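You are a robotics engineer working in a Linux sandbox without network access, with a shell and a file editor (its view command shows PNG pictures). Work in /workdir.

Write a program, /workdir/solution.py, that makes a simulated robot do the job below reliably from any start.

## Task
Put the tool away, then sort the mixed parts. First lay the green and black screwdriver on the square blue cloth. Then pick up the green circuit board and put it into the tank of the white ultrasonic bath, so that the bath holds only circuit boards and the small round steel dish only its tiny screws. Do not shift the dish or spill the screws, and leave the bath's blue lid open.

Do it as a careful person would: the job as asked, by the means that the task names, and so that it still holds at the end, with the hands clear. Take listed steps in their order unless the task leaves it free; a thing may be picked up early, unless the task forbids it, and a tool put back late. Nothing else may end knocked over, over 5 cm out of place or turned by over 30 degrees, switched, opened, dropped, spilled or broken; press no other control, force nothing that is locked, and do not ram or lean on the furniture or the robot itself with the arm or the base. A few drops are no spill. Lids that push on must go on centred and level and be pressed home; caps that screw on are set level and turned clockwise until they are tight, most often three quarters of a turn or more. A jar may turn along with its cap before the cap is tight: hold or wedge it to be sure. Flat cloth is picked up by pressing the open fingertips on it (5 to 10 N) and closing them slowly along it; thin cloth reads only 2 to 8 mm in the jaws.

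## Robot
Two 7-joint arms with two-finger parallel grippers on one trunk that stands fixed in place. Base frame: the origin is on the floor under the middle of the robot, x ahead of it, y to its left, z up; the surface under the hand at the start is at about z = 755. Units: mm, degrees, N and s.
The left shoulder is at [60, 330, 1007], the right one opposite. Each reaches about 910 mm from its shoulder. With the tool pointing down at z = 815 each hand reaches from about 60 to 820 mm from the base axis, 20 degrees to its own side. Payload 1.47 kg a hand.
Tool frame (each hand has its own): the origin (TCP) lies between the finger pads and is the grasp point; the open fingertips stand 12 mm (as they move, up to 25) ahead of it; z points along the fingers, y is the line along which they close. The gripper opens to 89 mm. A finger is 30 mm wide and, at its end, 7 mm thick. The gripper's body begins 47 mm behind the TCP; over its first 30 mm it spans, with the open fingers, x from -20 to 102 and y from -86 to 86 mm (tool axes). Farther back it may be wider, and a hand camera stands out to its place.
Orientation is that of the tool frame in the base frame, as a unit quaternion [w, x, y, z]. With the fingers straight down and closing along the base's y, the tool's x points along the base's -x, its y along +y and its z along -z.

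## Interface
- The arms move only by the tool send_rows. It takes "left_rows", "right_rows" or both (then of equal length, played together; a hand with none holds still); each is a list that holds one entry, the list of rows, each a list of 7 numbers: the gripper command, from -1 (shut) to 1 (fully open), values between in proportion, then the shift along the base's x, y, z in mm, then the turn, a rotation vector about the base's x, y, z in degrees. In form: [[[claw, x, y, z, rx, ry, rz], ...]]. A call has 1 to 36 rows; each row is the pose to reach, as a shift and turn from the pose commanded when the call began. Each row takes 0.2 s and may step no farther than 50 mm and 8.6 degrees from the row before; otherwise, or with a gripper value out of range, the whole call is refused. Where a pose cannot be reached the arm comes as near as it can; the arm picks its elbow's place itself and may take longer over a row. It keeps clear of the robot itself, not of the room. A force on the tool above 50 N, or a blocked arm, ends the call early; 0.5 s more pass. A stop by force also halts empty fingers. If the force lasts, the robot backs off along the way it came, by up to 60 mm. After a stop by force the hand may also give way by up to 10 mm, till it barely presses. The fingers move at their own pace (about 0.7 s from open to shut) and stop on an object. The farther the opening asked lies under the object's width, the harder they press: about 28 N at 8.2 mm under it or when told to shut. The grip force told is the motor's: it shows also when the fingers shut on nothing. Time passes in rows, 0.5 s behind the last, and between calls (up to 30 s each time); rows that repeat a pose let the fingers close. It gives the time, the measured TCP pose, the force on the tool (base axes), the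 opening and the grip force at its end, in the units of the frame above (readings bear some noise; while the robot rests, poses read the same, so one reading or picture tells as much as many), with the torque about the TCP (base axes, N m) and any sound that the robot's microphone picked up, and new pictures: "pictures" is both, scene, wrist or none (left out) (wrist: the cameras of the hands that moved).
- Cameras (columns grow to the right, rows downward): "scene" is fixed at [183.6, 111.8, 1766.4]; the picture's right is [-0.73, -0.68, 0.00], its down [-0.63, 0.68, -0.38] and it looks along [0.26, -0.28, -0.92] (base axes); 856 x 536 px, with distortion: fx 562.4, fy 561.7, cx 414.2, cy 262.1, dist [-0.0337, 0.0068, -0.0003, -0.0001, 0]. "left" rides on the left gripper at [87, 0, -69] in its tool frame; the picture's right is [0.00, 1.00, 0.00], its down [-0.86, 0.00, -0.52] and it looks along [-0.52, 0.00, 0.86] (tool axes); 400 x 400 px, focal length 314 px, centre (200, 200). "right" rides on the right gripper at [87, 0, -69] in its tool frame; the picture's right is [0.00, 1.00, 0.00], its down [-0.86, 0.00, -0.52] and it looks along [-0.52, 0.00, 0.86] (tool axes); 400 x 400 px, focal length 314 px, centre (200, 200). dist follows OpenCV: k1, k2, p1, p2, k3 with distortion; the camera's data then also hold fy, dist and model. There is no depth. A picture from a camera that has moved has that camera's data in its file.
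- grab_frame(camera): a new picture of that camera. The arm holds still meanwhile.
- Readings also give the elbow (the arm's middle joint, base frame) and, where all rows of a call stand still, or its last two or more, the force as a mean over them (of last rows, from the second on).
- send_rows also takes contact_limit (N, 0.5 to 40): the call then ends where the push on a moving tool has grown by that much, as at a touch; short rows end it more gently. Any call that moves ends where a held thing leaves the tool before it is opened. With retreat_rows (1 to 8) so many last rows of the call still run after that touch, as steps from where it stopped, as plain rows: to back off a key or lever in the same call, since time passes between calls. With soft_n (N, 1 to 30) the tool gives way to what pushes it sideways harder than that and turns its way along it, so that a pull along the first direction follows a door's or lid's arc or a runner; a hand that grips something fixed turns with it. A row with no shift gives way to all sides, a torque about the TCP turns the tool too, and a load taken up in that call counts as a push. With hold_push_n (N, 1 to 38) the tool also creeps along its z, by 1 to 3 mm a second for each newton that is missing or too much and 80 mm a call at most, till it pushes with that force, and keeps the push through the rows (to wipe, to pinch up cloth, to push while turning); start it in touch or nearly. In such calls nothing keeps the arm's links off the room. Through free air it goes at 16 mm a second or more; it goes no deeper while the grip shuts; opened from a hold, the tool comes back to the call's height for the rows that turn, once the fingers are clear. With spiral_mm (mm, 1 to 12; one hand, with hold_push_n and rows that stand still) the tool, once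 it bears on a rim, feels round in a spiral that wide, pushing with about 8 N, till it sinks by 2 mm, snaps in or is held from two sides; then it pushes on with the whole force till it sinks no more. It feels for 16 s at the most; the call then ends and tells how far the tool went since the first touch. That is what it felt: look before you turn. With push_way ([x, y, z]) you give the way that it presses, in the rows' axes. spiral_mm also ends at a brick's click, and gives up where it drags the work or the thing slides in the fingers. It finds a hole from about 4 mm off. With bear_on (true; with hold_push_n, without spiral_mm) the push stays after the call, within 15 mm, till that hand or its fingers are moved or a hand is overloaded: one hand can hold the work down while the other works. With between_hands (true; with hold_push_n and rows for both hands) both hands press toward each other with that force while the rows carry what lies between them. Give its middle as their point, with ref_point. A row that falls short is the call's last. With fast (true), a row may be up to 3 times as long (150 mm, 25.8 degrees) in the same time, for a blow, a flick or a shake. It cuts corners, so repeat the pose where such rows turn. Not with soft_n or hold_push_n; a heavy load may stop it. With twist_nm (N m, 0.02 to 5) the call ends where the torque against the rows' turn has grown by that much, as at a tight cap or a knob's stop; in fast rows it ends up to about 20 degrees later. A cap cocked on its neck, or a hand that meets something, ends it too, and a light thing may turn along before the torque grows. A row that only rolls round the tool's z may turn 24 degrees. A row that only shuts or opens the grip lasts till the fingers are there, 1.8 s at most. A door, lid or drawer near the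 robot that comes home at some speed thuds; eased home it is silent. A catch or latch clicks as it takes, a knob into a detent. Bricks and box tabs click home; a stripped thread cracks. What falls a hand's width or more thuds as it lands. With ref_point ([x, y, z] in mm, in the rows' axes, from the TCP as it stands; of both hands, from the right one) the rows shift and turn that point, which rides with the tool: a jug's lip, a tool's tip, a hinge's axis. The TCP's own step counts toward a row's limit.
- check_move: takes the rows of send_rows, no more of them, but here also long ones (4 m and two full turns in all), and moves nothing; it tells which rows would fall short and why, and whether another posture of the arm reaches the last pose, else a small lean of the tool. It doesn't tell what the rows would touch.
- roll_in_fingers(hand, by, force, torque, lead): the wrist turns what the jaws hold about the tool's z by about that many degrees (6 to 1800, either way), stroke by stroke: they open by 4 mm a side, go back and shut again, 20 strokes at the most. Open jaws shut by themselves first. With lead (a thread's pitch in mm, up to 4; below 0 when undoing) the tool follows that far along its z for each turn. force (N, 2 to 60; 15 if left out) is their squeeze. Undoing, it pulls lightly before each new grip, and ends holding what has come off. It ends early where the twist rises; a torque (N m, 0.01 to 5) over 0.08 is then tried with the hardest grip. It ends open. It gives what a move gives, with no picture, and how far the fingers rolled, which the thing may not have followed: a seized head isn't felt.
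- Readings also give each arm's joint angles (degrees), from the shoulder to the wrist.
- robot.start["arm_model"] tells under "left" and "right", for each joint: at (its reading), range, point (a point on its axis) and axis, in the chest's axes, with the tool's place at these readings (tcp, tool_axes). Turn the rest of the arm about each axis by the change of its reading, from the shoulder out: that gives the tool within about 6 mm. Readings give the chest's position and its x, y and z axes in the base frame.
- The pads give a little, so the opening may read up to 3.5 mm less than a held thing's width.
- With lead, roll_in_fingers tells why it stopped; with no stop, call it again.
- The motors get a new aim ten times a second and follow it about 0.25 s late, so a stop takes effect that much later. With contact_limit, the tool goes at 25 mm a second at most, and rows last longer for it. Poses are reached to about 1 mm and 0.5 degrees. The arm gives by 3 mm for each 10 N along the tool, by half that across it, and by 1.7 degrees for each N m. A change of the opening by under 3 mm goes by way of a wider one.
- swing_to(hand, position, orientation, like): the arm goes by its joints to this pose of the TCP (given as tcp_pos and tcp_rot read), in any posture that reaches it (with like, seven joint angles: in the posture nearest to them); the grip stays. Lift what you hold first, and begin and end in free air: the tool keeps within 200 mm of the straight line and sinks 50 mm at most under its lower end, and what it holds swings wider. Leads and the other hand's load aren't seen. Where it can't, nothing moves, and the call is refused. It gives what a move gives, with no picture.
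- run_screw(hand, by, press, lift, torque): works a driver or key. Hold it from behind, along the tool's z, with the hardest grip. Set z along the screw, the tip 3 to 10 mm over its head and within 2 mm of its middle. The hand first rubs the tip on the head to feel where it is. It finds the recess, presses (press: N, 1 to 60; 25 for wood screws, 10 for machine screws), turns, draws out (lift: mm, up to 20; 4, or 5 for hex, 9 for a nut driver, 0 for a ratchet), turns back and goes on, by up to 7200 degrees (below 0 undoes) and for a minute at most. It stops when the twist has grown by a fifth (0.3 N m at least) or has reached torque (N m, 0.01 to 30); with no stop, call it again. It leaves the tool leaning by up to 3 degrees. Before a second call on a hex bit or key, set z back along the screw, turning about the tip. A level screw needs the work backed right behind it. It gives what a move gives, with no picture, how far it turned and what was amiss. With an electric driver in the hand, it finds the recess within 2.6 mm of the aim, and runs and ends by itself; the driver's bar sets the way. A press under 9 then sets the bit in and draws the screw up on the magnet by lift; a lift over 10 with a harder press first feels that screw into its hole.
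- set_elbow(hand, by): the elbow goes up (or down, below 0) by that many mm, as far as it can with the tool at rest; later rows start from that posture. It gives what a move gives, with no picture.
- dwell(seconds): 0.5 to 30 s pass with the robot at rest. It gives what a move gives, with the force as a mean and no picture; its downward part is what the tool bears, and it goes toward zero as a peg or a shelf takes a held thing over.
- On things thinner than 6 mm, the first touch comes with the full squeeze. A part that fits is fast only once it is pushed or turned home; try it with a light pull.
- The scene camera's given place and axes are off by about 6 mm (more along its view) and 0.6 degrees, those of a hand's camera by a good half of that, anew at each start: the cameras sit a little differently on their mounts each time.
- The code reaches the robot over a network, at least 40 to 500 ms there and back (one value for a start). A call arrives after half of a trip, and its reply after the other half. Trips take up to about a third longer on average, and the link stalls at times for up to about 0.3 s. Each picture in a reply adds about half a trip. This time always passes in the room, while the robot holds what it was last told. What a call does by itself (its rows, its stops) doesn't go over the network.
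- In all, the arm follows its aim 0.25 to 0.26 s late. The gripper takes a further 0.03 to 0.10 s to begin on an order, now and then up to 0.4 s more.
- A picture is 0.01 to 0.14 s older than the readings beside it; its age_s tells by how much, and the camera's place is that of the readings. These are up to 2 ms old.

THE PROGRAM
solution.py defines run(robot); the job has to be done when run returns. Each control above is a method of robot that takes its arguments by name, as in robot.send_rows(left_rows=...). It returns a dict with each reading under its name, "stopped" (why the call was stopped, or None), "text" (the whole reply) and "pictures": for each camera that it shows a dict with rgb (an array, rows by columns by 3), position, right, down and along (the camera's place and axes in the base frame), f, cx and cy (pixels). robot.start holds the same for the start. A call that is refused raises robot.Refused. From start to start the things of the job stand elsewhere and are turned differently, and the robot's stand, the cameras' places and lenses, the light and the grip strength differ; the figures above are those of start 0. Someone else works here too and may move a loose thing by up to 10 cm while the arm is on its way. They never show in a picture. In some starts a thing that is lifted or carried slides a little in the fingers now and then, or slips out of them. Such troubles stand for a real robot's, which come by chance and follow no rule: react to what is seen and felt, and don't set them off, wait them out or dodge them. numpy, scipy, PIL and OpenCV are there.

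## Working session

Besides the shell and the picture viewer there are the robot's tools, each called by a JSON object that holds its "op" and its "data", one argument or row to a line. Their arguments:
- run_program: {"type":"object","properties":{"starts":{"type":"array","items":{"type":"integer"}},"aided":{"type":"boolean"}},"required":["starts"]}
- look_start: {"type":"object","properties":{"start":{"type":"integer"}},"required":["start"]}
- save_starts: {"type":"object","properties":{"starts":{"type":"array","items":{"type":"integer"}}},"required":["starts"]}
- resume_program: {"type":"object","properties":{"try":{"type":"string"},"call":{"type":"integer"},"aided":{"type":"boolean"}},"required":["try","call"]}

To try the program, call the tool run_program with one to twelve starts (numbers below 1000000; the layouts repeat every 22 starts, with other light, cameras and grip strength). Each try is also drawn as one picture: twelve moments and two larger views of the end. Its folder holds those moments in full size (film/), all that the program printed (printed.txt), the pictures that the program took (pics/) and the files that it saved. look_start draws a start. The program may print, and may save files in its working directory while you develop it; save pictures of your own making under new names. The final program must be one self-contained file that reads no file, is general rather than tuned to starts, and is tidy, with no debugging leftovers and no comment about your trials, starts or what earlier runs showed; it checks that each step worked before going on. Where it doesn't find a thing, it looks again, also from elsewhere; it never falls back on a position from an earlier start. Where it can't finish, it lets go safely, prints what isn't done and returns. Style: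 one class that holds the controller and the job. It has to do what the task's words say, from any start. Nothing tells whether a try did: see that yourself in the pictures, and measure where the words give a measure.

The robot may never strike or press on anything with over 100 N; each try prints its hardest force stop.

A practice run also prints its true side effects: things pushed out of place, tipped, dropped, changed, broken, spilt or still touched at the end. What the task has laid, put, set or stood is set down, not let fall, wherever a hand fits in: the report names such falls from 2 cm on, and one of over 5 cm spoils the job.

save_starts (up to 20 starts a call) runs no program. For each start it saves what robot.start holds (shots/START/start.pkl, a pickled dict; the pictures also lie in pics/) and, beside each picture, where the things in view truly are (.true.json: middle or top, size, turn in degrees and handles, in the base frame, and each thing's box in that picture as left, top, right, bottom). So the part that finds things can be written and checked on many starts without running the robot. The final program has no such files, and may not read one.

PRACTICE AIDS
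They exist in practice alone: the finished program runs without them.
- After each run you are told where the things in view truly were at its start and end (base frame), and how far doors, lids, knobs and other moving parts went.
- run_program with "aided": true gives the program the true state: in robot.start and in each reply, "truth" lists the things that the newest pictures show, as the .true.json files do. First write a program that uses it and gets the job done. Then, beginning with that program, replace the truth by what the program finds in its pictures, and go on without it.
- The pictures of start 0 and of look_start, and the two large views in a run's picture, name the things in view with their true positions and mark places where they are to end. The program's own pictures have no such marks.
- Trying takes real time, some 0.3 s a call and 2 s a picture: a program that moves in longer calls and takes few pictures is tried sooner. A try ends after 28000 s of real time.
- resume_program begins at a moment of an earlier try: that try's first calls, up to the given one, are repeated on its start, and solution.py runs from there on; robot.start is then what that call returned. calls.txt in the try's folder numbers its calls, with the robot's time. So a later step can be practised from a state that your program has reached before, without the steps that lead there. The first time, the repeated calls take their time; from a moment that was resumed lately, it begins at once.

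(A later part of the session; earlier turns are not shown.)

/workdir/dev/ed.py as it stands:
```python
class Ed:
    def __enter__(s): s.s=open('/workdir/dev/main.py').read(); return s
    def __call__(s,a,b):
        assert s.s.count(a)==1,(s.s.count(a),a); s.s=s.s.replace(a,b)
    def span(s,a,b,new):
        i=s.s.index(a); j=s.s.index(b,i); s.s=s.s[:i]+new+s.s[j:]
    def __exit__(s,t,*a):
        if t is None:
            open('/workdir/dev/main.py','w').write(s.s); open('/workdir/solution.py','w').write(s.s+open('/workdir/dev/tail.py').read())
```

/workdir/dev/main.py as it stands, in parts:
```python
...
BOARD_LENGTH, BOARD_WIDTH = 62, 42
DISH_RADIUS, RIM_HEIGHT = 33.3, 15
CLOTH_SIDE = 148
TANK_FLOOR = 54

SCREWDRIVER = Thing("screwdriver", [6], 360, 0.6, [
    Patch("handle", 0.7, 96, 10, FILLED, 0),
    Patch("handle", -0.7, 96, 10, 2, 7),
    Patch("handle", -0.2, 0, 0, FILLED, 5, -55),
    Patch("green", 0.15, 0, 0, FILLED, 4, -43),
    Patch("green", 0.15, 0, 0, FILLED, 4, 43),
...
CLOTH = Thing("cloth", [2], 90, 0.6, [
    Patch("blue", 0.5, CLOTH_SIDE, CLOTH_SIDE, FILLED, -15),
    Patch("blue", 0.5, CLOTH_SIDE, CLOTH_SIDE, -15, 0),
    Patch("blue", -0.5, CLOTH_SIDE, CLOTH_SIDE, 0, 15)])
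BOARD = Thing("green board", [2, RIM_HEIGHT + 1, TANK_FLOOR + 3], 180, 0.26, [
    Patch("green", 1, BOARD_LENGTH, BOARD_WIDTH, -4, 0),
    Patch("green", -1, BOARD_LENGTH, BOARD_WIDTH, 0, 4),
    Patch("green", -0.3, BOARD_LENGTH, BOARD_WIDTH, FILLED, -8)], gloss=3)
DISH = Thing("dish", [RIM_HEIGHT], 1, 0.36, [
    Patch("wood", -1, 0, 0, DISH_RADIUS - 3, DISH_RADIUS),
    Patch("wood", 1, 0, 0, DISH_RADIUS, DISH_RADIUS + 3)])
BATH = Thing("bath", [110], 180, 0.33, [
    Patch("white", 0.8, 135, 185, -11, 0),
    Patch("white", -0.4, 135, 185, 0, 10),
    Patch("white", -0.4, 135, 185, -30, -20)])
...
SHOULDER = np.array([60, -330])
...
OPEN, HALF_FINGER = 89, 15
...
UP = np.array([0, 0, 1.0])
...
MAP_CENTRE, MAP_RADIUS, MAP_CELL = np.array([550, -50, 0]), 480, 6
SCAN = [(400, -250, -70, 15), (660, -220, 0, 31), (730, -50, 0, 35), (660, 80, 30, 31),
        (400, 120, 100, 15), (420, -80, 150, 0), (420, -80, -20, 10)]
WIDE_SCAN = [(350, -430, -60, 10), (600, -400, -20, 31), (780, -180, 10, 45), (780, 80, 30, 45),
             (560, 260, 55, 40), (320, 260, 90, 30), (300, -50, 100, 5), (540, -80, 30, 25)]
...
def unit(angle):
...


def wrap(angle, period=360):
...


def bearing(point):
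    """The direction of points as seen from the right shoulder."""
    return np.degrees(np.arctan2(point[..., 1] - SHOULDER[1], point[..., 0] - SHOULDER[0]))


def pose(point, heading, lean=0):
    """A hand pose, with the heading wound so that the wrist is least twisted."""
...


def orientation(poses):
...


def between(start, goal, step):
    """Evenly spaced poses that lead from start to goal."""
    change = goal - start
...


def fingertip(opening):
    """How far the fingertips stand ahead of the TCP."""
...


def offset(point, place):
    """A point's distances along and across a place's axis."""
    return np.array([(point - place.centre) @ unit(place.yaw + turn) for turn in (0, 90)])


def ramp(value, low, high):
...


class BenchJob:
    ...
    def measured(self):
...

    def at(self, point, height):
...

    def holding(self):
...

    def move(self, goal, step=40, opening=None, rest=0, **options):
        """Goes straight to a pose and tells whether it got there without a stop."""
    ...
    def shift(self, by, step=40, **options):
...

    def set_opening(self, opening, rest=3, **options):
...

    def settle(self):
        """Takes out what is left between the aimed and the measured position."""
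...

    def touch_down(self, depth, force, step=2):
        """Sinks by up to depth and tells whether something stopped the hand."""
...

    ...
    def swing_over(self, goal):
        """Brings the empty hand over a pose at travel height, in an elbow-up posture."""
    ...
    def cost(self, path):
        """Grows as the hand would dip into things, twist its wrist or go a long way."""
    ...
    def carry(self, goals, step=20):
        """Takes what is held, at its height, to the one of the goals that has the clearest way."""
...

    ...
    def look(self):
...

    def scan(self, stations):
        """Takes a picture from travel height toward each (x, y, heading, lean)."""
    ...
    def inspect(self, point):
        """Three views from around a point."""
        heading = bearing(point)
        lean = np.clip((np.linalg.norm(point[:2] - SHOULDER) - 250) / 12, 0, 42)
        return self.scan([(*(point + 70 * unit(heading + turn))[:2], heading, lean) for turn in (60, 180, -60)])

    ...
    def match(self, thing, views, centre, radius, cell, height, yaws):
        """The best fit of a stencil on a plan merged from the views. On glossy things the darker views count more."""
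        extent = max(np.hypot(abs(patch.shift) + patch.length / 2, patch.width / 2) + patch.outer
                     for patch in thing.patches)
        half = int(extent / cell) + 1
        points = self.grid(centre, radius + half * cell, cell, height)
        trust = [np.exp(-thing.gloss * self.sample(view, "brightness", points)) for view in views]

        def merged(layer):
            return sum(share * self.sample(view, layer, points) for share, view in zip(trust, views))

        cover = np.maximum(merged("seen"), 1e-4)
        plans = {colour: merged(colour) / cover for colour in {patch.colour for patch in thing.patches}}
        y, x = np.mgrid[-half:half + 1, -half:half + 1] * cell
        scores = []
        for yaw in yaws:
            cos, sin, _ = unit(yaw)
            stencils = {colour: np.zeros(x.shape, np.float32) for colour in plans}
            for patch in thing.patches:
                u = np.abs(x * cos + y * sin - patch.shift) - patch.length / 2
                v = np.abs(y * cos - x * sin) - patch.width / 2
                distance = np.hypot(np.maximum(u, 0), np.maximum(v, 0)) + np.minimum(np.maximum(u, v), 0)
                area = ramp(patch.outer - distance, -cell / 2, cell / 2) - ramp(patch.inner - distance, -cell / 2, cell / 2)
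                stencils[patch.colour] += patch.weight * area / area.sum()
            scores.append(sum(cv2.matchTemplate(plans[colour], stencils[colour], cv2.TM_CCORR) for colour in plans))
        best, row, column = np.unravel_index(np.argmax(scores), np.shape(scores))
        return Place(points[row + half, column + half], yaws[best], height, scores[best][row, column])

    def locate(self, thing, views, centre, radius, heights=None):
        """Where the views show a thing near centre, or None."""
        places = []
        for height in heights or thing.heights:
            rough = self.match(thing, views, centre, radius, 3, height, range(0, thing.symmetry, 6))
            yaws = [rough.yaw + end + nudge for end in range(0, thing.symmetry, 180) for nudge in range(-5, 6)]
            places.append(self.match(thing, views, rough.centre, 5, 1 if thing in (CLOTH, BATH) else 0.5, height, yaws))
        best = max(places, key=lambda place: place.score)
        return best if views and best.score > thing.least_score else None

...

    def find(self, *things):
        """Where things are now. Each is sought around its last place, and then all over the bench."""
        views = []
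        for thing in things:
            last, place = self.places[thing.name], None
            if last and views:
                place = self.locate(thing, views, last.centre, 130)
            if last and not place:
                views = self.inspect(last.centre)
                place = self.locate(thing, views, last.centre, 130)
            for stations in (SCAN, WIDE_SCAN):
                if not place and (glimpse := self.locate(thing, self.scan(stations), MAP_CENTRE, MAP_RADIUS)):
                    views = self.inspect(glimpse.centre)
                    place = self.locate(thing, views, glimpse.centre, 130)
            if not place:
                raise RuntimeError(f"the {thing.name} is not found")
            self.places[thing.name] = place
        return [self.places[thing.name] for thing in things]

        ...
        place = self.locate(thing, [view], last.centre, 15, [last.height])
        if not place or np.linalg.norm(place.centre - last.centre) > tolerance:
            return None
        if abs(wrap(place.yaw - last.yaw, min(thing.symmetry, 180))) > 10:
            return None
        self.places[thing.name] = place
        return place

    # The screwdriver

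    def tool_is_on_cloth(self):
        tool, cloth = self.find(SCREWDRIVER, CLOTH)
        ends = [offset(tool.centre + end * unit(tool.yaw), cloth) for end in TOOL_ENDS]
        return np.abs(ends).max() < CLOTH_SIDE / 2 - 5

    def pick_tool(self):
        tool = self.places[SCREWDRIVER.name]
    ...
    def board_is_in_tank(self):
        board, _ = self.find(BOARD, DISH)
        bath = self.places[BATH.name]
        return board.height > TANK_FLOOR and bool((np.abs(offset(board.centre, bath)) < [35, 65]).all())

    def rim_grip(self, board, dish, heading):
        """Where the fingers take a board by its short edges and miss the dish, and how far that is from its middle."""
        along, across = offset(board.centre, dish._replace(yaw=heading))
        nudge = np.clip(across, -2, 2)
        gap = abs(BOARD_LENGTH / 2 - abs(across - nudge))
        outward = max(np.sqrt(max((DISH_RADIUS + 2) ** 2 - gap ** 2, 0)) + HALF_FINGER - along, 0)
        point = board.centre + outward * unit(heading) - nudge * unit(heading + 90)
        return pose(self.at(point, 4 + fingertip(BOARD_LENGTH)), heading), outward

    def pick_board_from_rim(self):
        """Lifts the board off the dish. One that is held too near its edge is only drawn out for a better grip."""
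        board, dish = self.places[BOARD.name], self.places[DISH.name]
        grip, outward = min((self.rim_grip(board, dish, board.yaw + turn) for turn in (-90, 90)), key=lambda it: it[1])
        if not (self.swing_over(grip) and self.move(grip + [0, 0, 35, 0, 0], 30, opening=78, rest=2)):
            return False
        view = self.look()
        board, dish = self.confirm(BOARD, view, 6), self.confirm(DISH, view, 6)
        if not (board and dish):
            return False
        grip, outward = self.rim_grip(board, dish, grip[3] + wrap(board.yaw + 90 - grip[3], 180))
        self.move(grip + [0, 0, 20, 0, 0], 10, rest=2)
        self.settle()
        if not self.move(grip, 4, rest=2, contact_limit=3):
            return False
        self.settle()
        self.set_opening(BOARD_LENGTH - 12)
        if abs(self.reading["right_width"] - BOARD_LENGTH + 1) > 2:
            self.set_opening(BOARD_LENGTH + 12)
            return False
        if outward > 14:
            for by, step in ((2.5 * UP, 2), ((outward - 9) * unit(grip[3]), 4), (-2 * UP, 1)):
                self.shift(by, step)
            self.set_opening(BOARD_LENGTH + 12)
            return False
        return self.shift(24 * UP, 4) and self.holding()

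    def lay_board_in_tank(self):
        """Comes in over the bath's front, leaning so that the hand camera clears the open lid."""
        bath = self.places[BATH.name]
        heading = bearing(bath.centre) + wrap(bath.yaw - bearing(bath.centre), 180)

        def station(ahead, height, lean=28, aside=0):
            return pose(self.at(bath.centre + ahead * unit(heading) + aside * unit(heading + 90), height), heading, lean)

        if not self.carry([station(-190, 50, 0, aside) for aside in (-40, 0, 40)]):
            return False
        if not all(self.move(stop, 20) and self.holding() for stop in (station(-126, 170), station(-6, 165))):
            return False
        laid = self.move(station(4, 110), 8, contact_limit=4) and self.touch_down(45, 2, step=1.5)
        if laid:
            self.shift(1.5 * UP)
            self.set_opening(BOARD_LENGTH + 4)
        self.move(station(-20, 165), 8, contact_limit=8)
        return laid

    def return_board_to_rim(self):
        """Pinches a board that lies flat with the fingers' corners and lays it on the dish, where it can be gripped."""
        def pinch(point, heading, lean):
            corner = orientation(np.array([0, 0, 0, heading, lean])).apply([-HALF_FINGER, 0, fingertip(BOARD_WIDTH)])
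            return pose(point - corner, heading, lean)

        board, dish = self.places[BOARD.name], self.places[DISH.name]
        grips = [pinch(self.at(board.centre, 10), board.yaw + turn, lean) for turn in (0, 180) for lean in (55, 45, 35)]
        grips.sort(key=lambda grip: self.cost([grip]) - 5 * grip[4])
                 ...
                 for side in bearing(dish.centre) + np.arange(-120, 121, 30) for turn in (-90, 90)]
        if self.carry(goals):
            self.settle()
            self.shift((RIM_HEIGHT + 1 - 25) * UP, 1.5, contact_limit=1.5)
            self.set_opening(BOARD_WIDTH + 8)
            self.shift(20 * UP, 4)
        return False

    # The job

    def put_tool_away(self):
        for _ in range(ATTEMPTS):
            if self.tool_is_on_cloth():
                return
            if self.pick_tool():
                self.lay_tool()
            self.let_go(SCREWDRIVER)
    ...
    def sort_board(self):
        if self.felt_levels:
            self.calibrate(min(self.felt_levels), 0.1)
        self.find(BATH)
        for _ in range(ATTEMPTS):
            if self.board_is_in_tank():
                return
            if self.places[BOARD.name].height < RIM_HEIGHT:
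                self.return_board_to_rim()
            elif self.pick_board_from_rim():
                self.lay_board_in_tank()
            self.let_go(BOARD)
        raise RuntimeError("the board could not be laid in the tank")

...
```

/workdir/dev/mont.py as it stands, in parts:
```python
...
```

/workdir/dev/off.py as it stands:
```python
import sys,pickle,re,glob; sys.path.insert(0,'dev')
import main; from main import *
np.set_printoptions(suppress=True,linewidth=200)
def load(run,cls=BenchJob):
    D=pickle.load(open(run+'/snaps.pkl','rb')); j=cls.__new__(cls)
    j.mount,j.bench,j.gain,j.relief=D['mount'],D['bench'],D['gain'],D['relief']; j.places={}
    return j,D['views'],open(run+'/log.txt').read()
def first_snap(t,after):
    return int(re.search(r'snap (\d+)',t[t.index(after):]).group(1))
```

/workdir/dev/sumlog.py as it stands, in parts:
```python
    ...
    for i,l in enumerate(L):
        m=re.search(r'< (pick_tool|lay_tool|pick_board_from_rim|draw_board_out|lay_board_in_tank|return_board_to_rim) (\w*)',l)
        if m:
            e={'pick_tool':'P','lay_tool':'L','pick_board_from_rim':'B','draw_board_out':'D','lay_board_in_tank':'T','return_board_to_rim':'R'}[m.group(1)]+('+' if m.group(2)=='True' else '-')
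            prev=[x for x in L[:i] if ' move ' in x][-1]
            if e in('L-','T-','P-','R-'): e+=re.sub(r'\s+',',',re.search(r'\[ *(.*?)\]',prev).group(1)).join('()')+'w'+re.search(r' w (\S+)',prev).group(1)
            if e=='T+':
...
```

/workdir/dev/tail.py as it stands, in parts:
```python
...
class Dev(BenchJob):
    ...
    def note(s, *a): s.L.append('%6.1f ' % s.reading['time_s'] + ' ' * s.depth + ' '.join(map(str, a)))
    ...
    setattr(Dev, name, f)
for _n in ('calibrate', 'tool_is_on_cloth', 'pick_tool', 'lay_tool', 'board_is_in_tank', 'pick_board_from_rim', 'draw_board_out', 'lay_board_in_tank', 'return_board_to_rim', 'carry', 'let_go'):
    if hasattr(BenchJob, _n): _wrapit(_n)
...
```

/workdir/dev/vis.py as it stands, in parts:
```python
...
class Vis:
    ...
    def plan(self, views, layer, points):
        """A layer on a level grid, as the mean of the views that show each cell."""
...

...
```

View /workdir/start0/pics/000_scene.png

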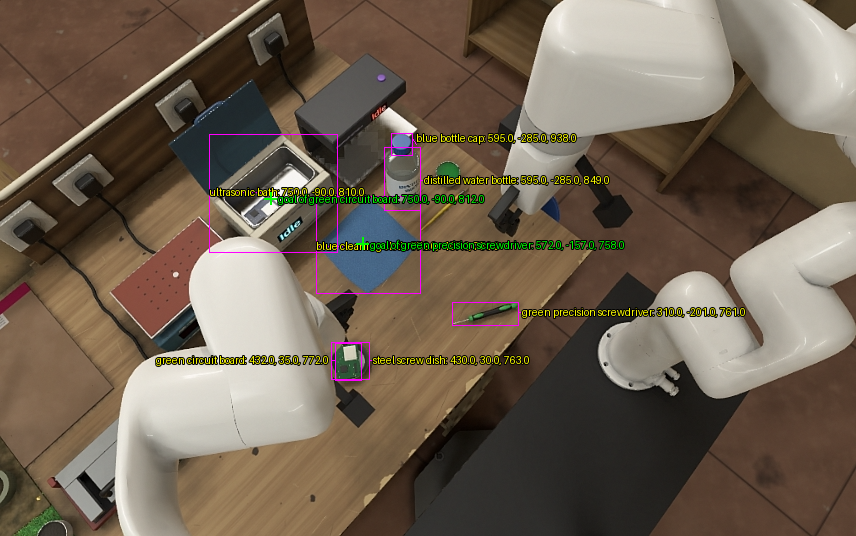

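```bash
cd /workdir; grep -n -A22 '> pick_board_from_rim' runs/019_start113/log.txt | cut -c1-170 | head -60; python3 dev/t10.py 019 2>&1 | tail -14 | cut -c1-200
```

```text
102: 122.5 > pick_board_from_rim
103- 125.6  move [ 498   55 1056   51    0] ok err [-0.2 -0.3 -0.  -0.2  0.3] q [40 22  1 74  0 84 -9] w 88.9 F [-0.4, 0.9, 0.3]  
104- 128.4  move [498  55 815  51   0] ok err [ 0.1  1.8  0.4 -0.2 -0.2] q [40 32  2 99 -2 49 -8] w 78.0 F [0.5, -0.3, 0.0]  
105- 128.4  snap 26
106- 128.4  match green board 1 [480.5  34.5 771.5] 141 16 0.51
107- 128.4  match dish 1 [478.   30.5 770.5] -5 15 0.6
108- 129.9  move [498  55 800  51   0] ok err [-0.1  0.9  0.5 -0.2 -0.2] q [ 41  33   0 100   0  47  -9] w 78.0 F [0.3, 0.6, 0.4]  
109- 131.1  move [498  55 800  51   0] ok err [ 0.1 -0.6 -0.3 -0.2 -0.2] q [ 41  33   0 100   0  47  -9] w 78.0 F [-0.6, -0.7, 0.2]  
110- 133.2  move [498  55 780  51   0] ok err [ 0.4 -0.3 -0.4 -0.2 -0.2] q [ 41  35   0 100   0  45  -9] w 78.0 F [-0.1, 0.4, -0.3]  
111- 134.8  move [498  55 780  51   0] ok err [ 0.4 -0.3 -0.3 -0.2 -0.2] q [ 41  35   0 100   0  45  -9] w 61.6 F [0.5, 1.4, -0.4]  
112- 135.8  move [498  55 782  51   0] ok err [ 0.6 -0.3 -0.9 -0.2 -0.2] q [ 41  35   0 100   0  45  -9] w 61.6 F [0.6, 0.8, 0.4]  
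113- 137.3  move [510  69 782  51   0] ok err [-0.7 -0.9 -0.6 -0.2 -0.2] q [41 38  0 95  0 47 -9] w 61.6 F [0.0, -0.1, -0.1]  
114- 138.5  move [510  69 780  51   0] ok err [-0.1 -1.  -0.9 -0.2 -0.2] q [41 38  0 95  0 47 -9] w 61.6 F [0.7, 0.4, -1.1]  
115- 140.0  move [510  69 780  51   0] ok err [-0.1 -1.1 -0.9 -0.2 -0.2] q [41 38  0 95  0 47 -9] w 73.6 F [1.3, -0.7, -0.9]  
116- 140.0 < pick_board_from_rim False 
117- 140.0 > let_go
118- 142.0  move [ 510   69 1056   51    0] ok err [-2.3 -1.3 -0.9 -0.2 -0.3] q [40 26  2 68 -1 86 -9] w 73.6 F [0.6, 0.5, -0.9]  
119- 142.0 < let_go  
120- 142.0 > board_is_in_tank
121- 145.1  move [ 444   93 1056   42   29] ok err [-0.1  0.1  0.3  0.2 -0.1] q [ 45  -2   3 116  -5  37  10] w 88.4 F [0.2, 0.4, -0.3]  
122- 145.1  snap 27
123- 149.0  move [ 406  -23 1056   42   29] ok err [-0.3 -0.   0.2 -0.  -0.1] q [ 43 -24  -1 137   0  38   0] w 88.4 F [0.0, 0.1, -0.4]  
124- 149.0  snap 28
--
132: 151.4 > pick_board_from_rim
133- 154.6  move [ 496   55 1056   51    0] ok err [-0.2  0.4 -0.3 -0.1 -0. ] q [41 22  0 74  0 84 -9] w 88.4 F [0.6, 0.6, 0.2]  
134- 157.3  move [496  55 815  51   0] ok err [-0.6  1.2  0.9 -0.1 -0. ] q [ 40  32   2 100  -1  49  -8] w 77.7 F [-0.3, 0.3, 0.1]  
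135- 157.3  snap 30
136- 157.3  match green board 1 [491.   47.4 771.5] 141 16 0.63
137- 157.3  match dish 1 [476.   30.5 770.5] -5 15 0.52
138- 158.9  move [496  55 800  51   0] ok err [-0.2  0.1  0.2 -0.1 -0. ] q [ 40  33   2 100  -1  47  -8] w 77.7 F [-0.7, 0.5, -0.4]  
139- 161.1  move [496  55 780  51   0] ok err [-0.1  1.4  0.8 -0.1 -0.1] q [ 42  35   0 100   0  45  -9] w 77.7 F [1.3, 1.0, -0.7]  
140- 162.2  move [496  55 780  51   0] ok err [ 0.3 -0.1 -0.1 -0.1 -0. ] q [ 41  35   0 100   0  44  -9] w 77.7 F [0.1, -0.1, -0.2]  
141- 163.8  move [496  55 780  51   0] ok err [ 0.3 -0.1 -0.  -0.1 -0.1] q [ 41  35   0 100   0  44  -9] w 62.2 F [-0.1, 0.7, -0.1]  
142- 165.8  move [496  55 804  51   0] ok err [-0.8 -1.6 -0.9 -0.1 -0. ] q [ 41  32   0 101   0  47  -9] w 62.2 F [0.6, 0.5, -0.4]  
143- 165.8 < pick_board_from_rim True 
144- 165.8 > lay_board_in_tank
145- 165.8  > carry
146- 168.3   move [392 -97 805   0   0] ok err [-0.5 -0.5  0.7 -0.  -0.1] q [ 44   5  -9 142   1  34  34] w 62.2 F [0.6, -0.1, -0.1]  
147- 171.1   move [608 -89 806   0   0] ok err [ 0.1 -0.8 -3.3  0.2 -0.1] q [ 33  36 -11  95   9  49  18] w 62.2 F [0.5, 0.1, 0.5]  
148- 171.1  < carry True 
149- 173.1  move [672 -89 926   0  28] ok err [-0.6 -2.4 -2.   0.1 -0.2] q [ 42  24 -21 104  -6  28  29] w 62.2 F [-0.8, 0.6, -0.2]  
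150- 175.2  move [792 -89 921   0  28] ok err [ 0.4  0.  -2.6  0.3 -0.3] q [ 29  48 -15  67   1  40  21] w 62.2 F [-0.2, 0.8, 0.0]  
151- 178.0  move [802 -89 866   0  28] ok err [-0.4 -1.  -0.5  0.1 -0.2] q [ 28  53 -14  66   2  36  21] w 62.2 F [0.7, -0.2, 0.5]  
152- 182.7  move [802 -89 821   0  28] NO err [ 0.4 -1.9 16.6  0.1 -0.2] q [ 28  56 -14  66   2  33  21] w 62.2 F [-0.1, 0.9, 0.5] ose now lies on the row's line, as far 
153- 183.4  move [802 -91 839   0  28] ok err [-0.2 -0.1 -0.6  0.1  0. ] q [ 28  55 -14  66   2  33  21] w 62.2 F [0.5, 0.5, 0.3]  
154- 185.0  move [802 -91 839   0  28] ok err [-0.6  0.  -0.1  0.   0. ] q [ 28  55 -14  66   2  33  21] w 65.6 F [-0.9, 0.0, 0.1]  
017_start101 [-0.2  2.6  3.9 -0.   0.1 -0.2] edge err px [ 2.3 -0.5] mid mm 0.3 [(0.0, 0.0), (0.5, 0.5), (0.0, 0.0), (0.5, 0.0)]
018_start102 [ 0.2  4.5  5.3  0.1 -0.  -0.2] edge err px [ 0.9 -1.5] mid mm -0.1 [(0.0, 0.5), (0.0, 0.5), (0.0, 0.5), (-0.5, -0.5)]
018_start103 [ 3.6  2.  -1.3  0.   0.1  0.2] edge err px [ 2.  -1.5] mid mm 0.1 [(0.0, 0.5), (0.0, 0.5), (0.5, 0.0), (0.0, 0.0)]
018_start104 [-2.2 -0.8  2.3  0.2 -0.  -0. ] edge err px [ 2.3 -3.4] mid mm -0.2 [(1.0, 0.5), (1.0, 1.0), (1.0, 0.5), (1.0, 0.0), (1.0, 0.0)]
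019_start105 [-0.9  3.8  4.6  0.1 -0.1 -0. ] edge err px [-0.1 -2.9] mid mm -0.5 [(0.5, 0.5), (0.5, 0.5), (0.5, 0.0), (0.5, 0.0), (1.0, 0.5)]
019_start106 [ 0.2  0.3 -0.5  0.2 -0.   0. ] edge err px [ 2.  -0.2] mid mm 0.3 [(0.5, 0.0), (1.0, 0.0), (1.0, 0.0), (1.0, -0.5), (1.0, -1.5)]
019_start107 [-2.9  1.9  0.7 -0.   0.1 -0. ] edge err px [ 0.8 -3. ] mid mm -0.4 [(0.0, 0.5), (0.0, 1.5), (0.5, 0.5), (0.0, 1.0), (0.5, 0.5)]
019_start108 [-1.2 -1.  -1.4 -0.1 -0.   0.2] edge err px [ 1.  -0.7] mid mm 0.1 [(0.0, 0.0), (0.0, 1.0), (0.5, 0.0), (0.0, 0.5), (0.0, -0.5)]
019_start109 [ 3.1 -0.8  6.  -0.1  0.1  0.1] edge err px [ 2.7 -1.5] mid mm 0.2 [(0.5, 0.5), (0.5, 1.0), (0.5, 0.0), (0.5, 0.5), (0.5, 0.5)]
019_start110 [-2.2  1.8 -5.9  0.2  0.   0.1] edge err px [-0.  -1.1] mid mm -0.2 [(0.5, 0.5), (0.0, 0.5), (0.5, 0.0), (0.0, -0.5), (0.5, 0.0)]
019_start111 [ 1.4  1.2  2.9  0.3 -0.2  0.1] edge err px [ 2.7 -1.6] mid mm 0.2 [(-0.5, 0.0), (0.5, 1.0), (0.0, 0.0), (0.0, 0.0), (-0.5, -0.5)]
019_start112 [ 2.  -0.6 -6.3  0.4 -0.3  0.1] edge err px [ 2.9 -0.3] mid mm 0.5 [(-0.5, -0.5), (0.0, -0.5), (0.0, -0.5), (-0.5, -1.0), (0.0, -1.0)]
019_start113 [-3.   2.4  4.5 -0.  -0.1 -0.1] edge err px [ 0.5 -3.1] mid mm -0.5 [(0.5, 0.5), (0.5, 0.5), (-1.5, 0.5), (-1.5, 0.5), (-3.5, 1.0)]
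019_start114 [ 2.6  0.1  3.  -0.4  0.   0.2] edge err px [ 1.  -2.1] mid mm -0.2 [(0.0, 0.0), (0.5, 0.5), (0.5, 0.0), (0.5, 0.0), (0.5, 0.0)]
```

```bash
cd /workdir; for s in 105 109 114 106 107; do echo "== $s"; grep -E 'match screwdriver|match cloth|> lay_tool|< lay_tool|> pick_tool' runs/019_start$s/log.txt | cut -c1-90; done
```

```text
== 105
  33.3 match screwdriver 7 [ 280.5 -206.5  763.7] 338 6 0.99
  33.3 match cloth 7 [ 572.  -156.   759.7] -1 2 0.93
  50.5  match screwdriver 3 [ 281.  -207.5  763.7] 339 6 0.98
  50.5  match cloth 3 [ 569.  -151.   759.7] 6 2 0.09
  60.8  match cloth 3 [ 572.  -156.   759.7] -1 2 0.93
  60.8 > pick_tool
  66.9  match screwdriver 1 [ 280.5 -207.5  763.7] 157 6 0.95
  69.9  match screwdriver 1 [ 260.5 -218.5  763.7] 119 6 0.29
  82.2  match screwdriver 3 [ 311.5 -266.   763.7] 339 6 1.04
  82.2  match cloth 3 [ 569.  -151.   759.7] 5 2 0.09
  92.7  match cloth 3 [ 572.  -156.   759.7] -1 2 0.94
  92.7 > pick_tool
  98.6  match screwdriver 1 [ 310.  -265.   763.7] 339 6 1.04
 101.7  match screwdriver 1 [ 309.5 -265.   763.7] 339 6 0.98
 104.5  match screwdriver 1 [ 309.  -265.   763.7] 339 6 0.94
 109.4  match screwdriver 1 [ 310.  -264.5  763.7] 160 6 0.97
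 113.5 > lay_tool
 132.4 < lay_tool True 
 147.4  match screwdriver 3 [ 563.4 -145.2  763.7] 134 6 0.96
 147.4  match cloth 3 [ 572.  -156.   759.7] -1 2 0.88
== 109
  31.3 match screwdriver 7 [ 393.5 -344.   762.4] 200 6 0.98
  31.3 match cloth 7 [ 571.  -156.   758.4] -1 2 0.93
  48.5  match screwdriver 3 [ 393.  -344.5  762.4] 200 6 0.95
  48.5  match cloth 3 [ 545.  -155.   758.4] -3 2 0.73
  48.5 > pick_tool
  53.6  match screwdriver 1 [ 393.  -344.5  762.4] 200 6 0.98
  55.9  match screwdriver 1 [ 392.5 -344.5  762.4] 200 6 1.0
  58.1  match screwdriver 1 [ 392.  -344.5  762.4] 200 6 0.95
  62.3  match screwdriver 1 [ 392.5 -344.5  762.4] 200 6 0.92
  65.7 > lay_tool
  77.8 < lay_tool True 
  90.6  match screwdriver 3 [ 537.5 -137.9  762.4] 311 6 0.93
  90.6  match cloth 3 [ 572.  -156.   758.4] -1 2 0.89
== 114
  30.4 match screwdriver 7 [ 361.5 -301.5  761.6] 281 6 0.96
  30.4 match cloth 7 [ 622.  -157.   757.6] -1 2 0.93
  47.3  match screwdriver 3 [ 361.5 -301.5  761.6] 281 6 0.98
  47.3  match cloth 3 [ 619.  -154.   757.6] 3 2 0.13
  57.7  match cloth 3 [ 622.  -157.   757.6] -1 2 0.94
  57.7 > pick_tool
  64.0  match screwdriver 1 [ 362.  -300.5  761.6] 280 6 0.98
  66.5  match screwdriver 1 [ 381.5 -301.   761.6] 307 6 0.19
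  78.0  match screwdriver 3 [ 439.  -308.   761.6] 219 6 0.91
  78.0  match cloth 3 [ 619.  -153.   757.6] 4 2 0.14
  88.7  match cloth 3 [ 622.  -157.   757.6] -1 2 0.94
  88.7 > pick_tool
  93.9  match screwdriver 1 [ 437.5 -309.   761.6] 219 6 0.97
  96.5  match screwdriver 1 [ 437.  -309.5  761.6] 219 6 0.9
  98.7  match screwdriver 1 [ 437.  -309.5  761.6] 219 6 0.77
 102.9  match screwdriver 1 [ 434.5 -311.5  761.6] 39 6 0.75
 106.3 > lay_tool
 118.1 < lay_tool True 
 131.6  match screwdriver 3 [ 631.9 -166.1  761.6] 314 6 0.86
 131.6  match cloth 3 [ 622.  -158.   757.6] -1 2 0.89
== 106
  30.5 match screwdriver 7 [318.5  76.  760.7] 310 6 1.05
  30.5 match cloth 7 [ 571.  -108.   756.7] -1 2 0.93
  47.0  match screwdriver 3 [320.   74.5 760.7] 310 6 1.02
  47.0  match cloth 3 [ 567.  -106.   756.7] -4 2 0.35
  60.4  match cloth 3 [ 571.  -108.   756.7] -1 2 0.94
  60.4 > pick_tool
  67.4  match screwdriver 1 [318.5  75.5 760.7] 310 6 1.09
  69.8  match screwdriver 1 [317.5  76.5 760.7] 310 6 1.09
  72.1  match screwdriver 1 [316.5  78.  760.7] 310 6 1.06
  76.4  match screwdriver 1 [316.5  78.  760.7] 310 6 1.07
  80.1 > lay_tool
  98.8 < lay_tool True 
 111.2  match screwdriver 3 [ 579.9 -118.3  760.7] 133 6 0.95
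 111.2  match cloth 3 [ 572.  -107.   756.7] -1 2 0.88
== 107
  31.1 match screwdriver 7 [320.5 -19.5 765.2] 200 6 0.96
  31.1 match cloth 7 [ 570.  -107.   761.2] -1 2 0.93
  47.8  match screwdriver 3 [319.5 -20.  765.2] 200 6 0.99
  47.8  match cloth 3 [ 567.  -106.   761.2] -2 2 0.8
  47.8 > pick_tool
  53.5  match screwdriver 1 [320.  -19.5 765.2] 200 6 0.97
  55.9  match screwdriver 1 [333.5 -38.5 765.2] 5 6 0.22
  66.3  match screwdriver 3 [344.5 -65.  765.2] 225 6 0.93
  66.3  match cloth 3 [ 567.  -106.   761.2] -2 2 0.81
  66.3 > pick_tool
  71.6  match screwdriver 1 [344.5 -65.5 765.2] 225 6 0.94
  74.0  match screwdriver 1 [344.  -66.  765.2] 225 6 0.96
  76.2  match screwdriver 1 [344.  -65.5 765.2] 225 6 0.88
  80.7  match screwdriver 1 [344.  -66.  765.2] 225 6 0.89
  84.2 > lay_tool
  95.7 < lay_tool True 
 109.2  match screwdriver 3 [555.2 -92.5 765.2] 313 6 0.85
 109.2  match cloth 3 [ 570.  -107.   761.2] -1 2 0.89
```

```bash
cd /workdir/dev; cat > e1.py <<'EOF'
from ed import Ed
with Ed() as rep:
    rep.span('    def find(self, *things):', '    # The screwdriver', '''    def find(self, thing):
        """Where a thing is now, from views centred on it. It is sought at its last place, then all over the bench."""
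        guess = self.places[thing.name]
        for stations in ([], SCAN, WIDE_SCAN):
            if stations:
                guess = self.locate(thing, self.scan(stations), MAP_CENTRE, MAP_RADIUS)
            for _ in range(3):
                place = guess and self.locate(thing, self.inspect(guess.centre), guess.centre, 130)
                if place and distance(place.centre, guess.centre) < 40:
                    self.places[thing.name] = place
                    return place
                guess = place
        raise RuntimeError(f"the {thing.name} is not found")

    def confirm(self, thing, view, tolerance):
        """A thing's place in a closer view, or None if it is no longer where it was. Its ends keep their sides."""
        last = self.places[thing.name]
        place = self.locate(thing, [view], last.centre, 15, [last.height])
        if not place:
            return None
        turn = wrap(place.yaw - last.yaw, min(thing.symmetry, 180))
        if distance(place.centre, last.centre) > tolerance or abs(turn) > 10:
            return None
        self.places[thing.name] = place._replace(yaw=last.yaw + turn)
        return self.places[thing.name]

''')
    rep('''def bearing(point):''', '''def distance(first, second):
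    """How far apart two points are on the bench's plan."""
    return np.linalg.norm(first[:2] - second[:2])


def bearing(point):''')
    rep('''                distance = np.hypot(np.maximum(u, 0), np.maximum(v, 0)) + np.minimum(np.maximum(u, v), 0)
                area = ramp(patch.outer - distance, -cell / 2, cell / 2) - ramp(patch.inner - distance, -cell / 2, cell / 2)
''', '''                outside = np.hypot(np.maximum(u, 0), np.maximum(v, 0)) + np.minimum(np.maximum(u, v), 0)
                area = ramp(patch.outer - outside, -cell / 2, cell / 2) - ramp(patch.inner - outside, -cell / 2, cell / 2)
''')
    rep('(np.linalg.norm(point[:2] - SHOULDER) - 250)', '(distance(point, SHOULDER) - 250)')
    rep('''        places = []
        for height in heights or thing.heights:''', '''        if not views:
            return None
        places = []
        for height in heights or thing.heights:''')
    rep('return best if views and best.score > thing.least_score else None', 'return best if best.score > thing.least_score else None')
    rep('tool, cloth = self.find(SCREWDRIVER, CLOTH)', 'cloth, tool = self.find(CLOTH), self.find(SCREWDRIVER)')
    rep('''        board, _ = self.find(BOARD, DISH)
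        bath = self.places[BATH.name]
''', '''        board, bath = self.find(BOARD), self.places[BATH.name]
''')
    rep.span('    def rim_grip(self', '    def lay_board_in_tank', '''    def rim_grip(self, board, dish, heading):
        """The pose nearest a board's middle in which the fingers take it by its short edges and miss the dish."""
        along, across = offset(board.centre, dish._replace(yaw=heading))
        nudge = np.clip(across, -2, 2)
        gap = abs(BOARD_LENGTH / 2 - abs(across - nudge))
        outward = max(np.sqrt(max((DISH_RADIUS + 3) ** 2 - gap ** 2, 0)) + HALF_FINGER - along, 0)
        point = board.centre + outward * unit(heading) - nudge * unit(heading + 90)
        return pose(self.at(point, 4 + fingertip(BOARD_LENGTH)), heading)

    def grip_board_on_rim(self):
        board, dish = self.places[BOARD.name], self.places[DISH.name]
        grips = [self.rim_grip(board, dish, board.yaw + turn) for turn in (-90, 90)]
        grip = min(grips, key=lambda grip: distance(grip, board.centre))
        if not (self.swing_over(grip) and self.move(grip + [0, 0, 35, 0, 0], 30, opening=78, rest=2)):
            return False
        view = self.look()
        board, dish = self.confirm(BOARD, view, 6), self.confirm(DISH, view, 6)
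        if not (board and dish):
            return False
        grip = self.rim_grip(board, dish, grip[3] + wrap(board.yaw + 90 - grip[3], 180))
        self.move(grip + [0, 0, 20, 0, 0], 10, rest=2)
        self.settle()
        if not self.move(grip, 4, rest=2, contact_limit=3):
            return False
        self.settle()
        for opening in (BOARD_LENGTH + 5, BOARD_LENGTH - 12):
            self.set_opening(opening)
        if abs(self.reading["right_width"] - BOARD_LENGTH + 1) > 2:
            self.release_on_rim(BOARD_LENGTH)
            return False
        return True

    def release_on_rim(self, width):
        self.set_opening(width + 12)
        self.shift(20 * UP, 5)

    def draw_board_out(self):
        """Slides the gripped board toward the dish's edge, where it can be gripped nearer its middle."""
        board, dish = self.places[BOARD.name], self.places[DISH.name]
        along, _ = offset(board.centre, dish._replace(yaw=self.aim[3]))
        for by, step in ((2.5 * UP, 2), ((OVERHANG - along) * unit(self.aim[3]), 4), (-2 * UP, 1)):
            self.shift(by, step)
        self.release_on_rim(BOARD_LENGTH)

''')
    rep('''        if not self.carry([station(-190, 50, 0, aside) for aside in (-40, 0, 40)]):''',
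        '''        if not (self.shift(24 * UP, 4) and self.carry([station(-190, 50, 0, aside) for aside in (-40, 0, 40)])):''')
    rep('''DISH_RADIUS, RIM_HEIGHT = 33.3, 15
''', '''DISH_RADIUS, RIM_HEIGHT = 33.3, 15
OVERHANG = 24  # how far from the dish's middle the board's middle may lie and still rest safely on the rim
''')
    rep.span('    def return_board_to_rim', '    # The job', '''    def pinch_flat_board(self):
        """Takes a board that lies flat by its long edges, with the fingers' corners."""
        board = self.places[BOARD.name]
        grips = [corner_pose(self.at(board.centre, 10), board.yaw + turn, lean)
                 for turn in (0, 180) for lean in (55, 45, 35)]
        grips.sort(key=lambda grip: self.cost([grip]) - 5 * grip[4])
        grip = next((grip for grip in grips if self.swing_over(grip)), None)
        if grip is None or not self.move(grip + [0, 0, 25, 0, 0], 30, rest=2):
            return False
        board = self.confirm(BOARD, self.look(), 8)
        if not board:
            return False
        grip = corner_pose(self.at(board.centre, 10), grip[3] + wrap(board.yaw - grip[3], 180), grip[4])
        self.move(grip, 10, opening=BOARD_WIDTH + 6, rest=2, contact_limit=4)
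        self.settle()
        if not self.touch_down(20, 2):
            return False
        for opening, rest in ((self.opening, 1), (BOARD_WIDTH - 3, 5)):
            self.set_opening(opening, rest, hold_push_n=3)
            self.aim = np.r_[self.measured()[:3], grip[3:]]
        return self.shift(25 * UP, 2) and self.holding()

    def lay_board_on_rim(self):
        """Lays the pinched board on the dish, where it can be gripped well enough for the tank."""
        dish = self.places[DISH.name]
        goals = [corner_pose(self.at(dish.centre + OVERHANG * unit(side), 25), side + turn, self.aim[4])
                 for side in bearing(dish.centre) + np.arange(-120, 121, 30) for turn in (-90, 90)]
        if self.carry(goals):
            self.settle()
            self.shift((RIM_HEIGHT + 1 - 25) * UP, 1.5, contact_limit=1.5)
            self.release_on_rim(BOARD_WIDTH)

''')
    rep('''def offset(point, place):''', '''def corner_pose(point, heading, lean):
    """The leaning hand pose that has the fingers' lowest corners on both sides of a point."""
    corner = orientation(np.array([0, 0, 0, heading, lean])).apply([-HALF_FINGER, 0, fingertip(BOARD_WIDTH)])
    return pose(point - corner, heading, lean)


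def offset(point, place):''')
    rep('''            if self.places[BOARD.name].height < RIM_HEIGHT:
                self.return_board_to_rim()
            elif self.pick_board_from_rim():
                self.lay_board_in_tank()
''', '''            self.find(DISH)
            if self.places[BOARD.name].height < RIM_HEIGHT:
                if self.pinch_flat_board():
                    self.lay_board_on_rim()
            elif self.grip_board_on_rim():
                if distance(self.aim, self.places[BOARD.name].centre) > 15:
                    self.draw_board_out()
                else:
                    self.lay_board_in_tank()
''')
EOF
sed -i "s/'pick_board_from_rim', 'draw_board_out', 'lay_board_in_tank', 'return_board_to_rim'/'grip_board_on_rim', 'draw_board_out', 'lay_board_in_tank', 'pinch_flat_board', 'lay_board_on_rim'/" tail.py
sed -i "s/pick_board_from_rim/grip_board_on_rim/g; s/return_board_to_rim)/pinch_flat_board|lay_board_on_rim)/; s/'return_board_to_rim':'R'/'pinch_flat_board':'F','lay_board_on_rim':'R'/; s/'P-','R-')/'P-','F-','B-')/" sumlog.py
python3 e1.py && python3 -m py_compile ../solution.py && cat > drop.py <<'EOF'


# ---- dev: let the board go once, part of the way to the bath ----
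_carry = Dev.carry
def _drop_carry(s, goals, step=20):
    if s.opening > 40 and not getattr(s, 'dropped', False):
        s.dropped = True
        rng = np.random.default_rng(int(abs(s.robot.start['right_tcp_pos'][0] * 1000 + s.mount[0] * 1e4)))
        paths = []
        for goal, share, x, y in itertools.product(goals, (0, 0.5, 1), *[range(-160, 161, 80)] * 2):
            middle = (s.aim[:3] + goal[:3]) / 2 + [x, y, 0]
            paths.append([s.aim, np.r_[middle, s.aim[3:] + share * (goal - s.aim)[3:]], goal])
        p = min(paths, key=s.cost); pts = np.r_[between(p[0], p[1], 10), between(p[1], p[2], 10)]
        k = int(rng.uniform(0.2, 1.0) * len(pts)); n1 = len(between(p[0], p[1], 10))
        if k >= n1: s.move(p[1], step)
        s.move(pts[k], step); s.set_opening(80); s.set_opening(50); s.note('DROP', pts[k].round())
        s.move(p[1] if k < n1 else p[2], step)
        return False
    return _carry(s, goals, step)
Dev.carry = _drop_carry
EOF
cat main.py tail.py drop.py > ../solution.py; python3 -m py_compile ../solution.py
```

```text
(no output)
```

```bash
cd /workdir/dev; cat >> drop.py <<'EOF'
def _snap(s):
    rep = s.robot.grab_frame(camera='right'); t = rep.get('truth') or []
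    if isinstance(t, dict): t = t.get('things', t)
    T = {x['name']: x for x in t}
    v = {**dict(rep['pictures']['right']), 'opening': s.reading['right_width']}; s.V.append(v)
    s.note('snap', len(s.V) - 1, [(k[:7], T[k]['centre'], T[k]['yaw'], T[k]['tilt']) for k in ('steel screw dish', 'green circuit board') if k in T])
    return v
Dev.snap = _snap
EOF
cat main.py tail.py drop.py > ../solution.py; python3 -m py_compile ../solution.py
```

```text
(no output)
```

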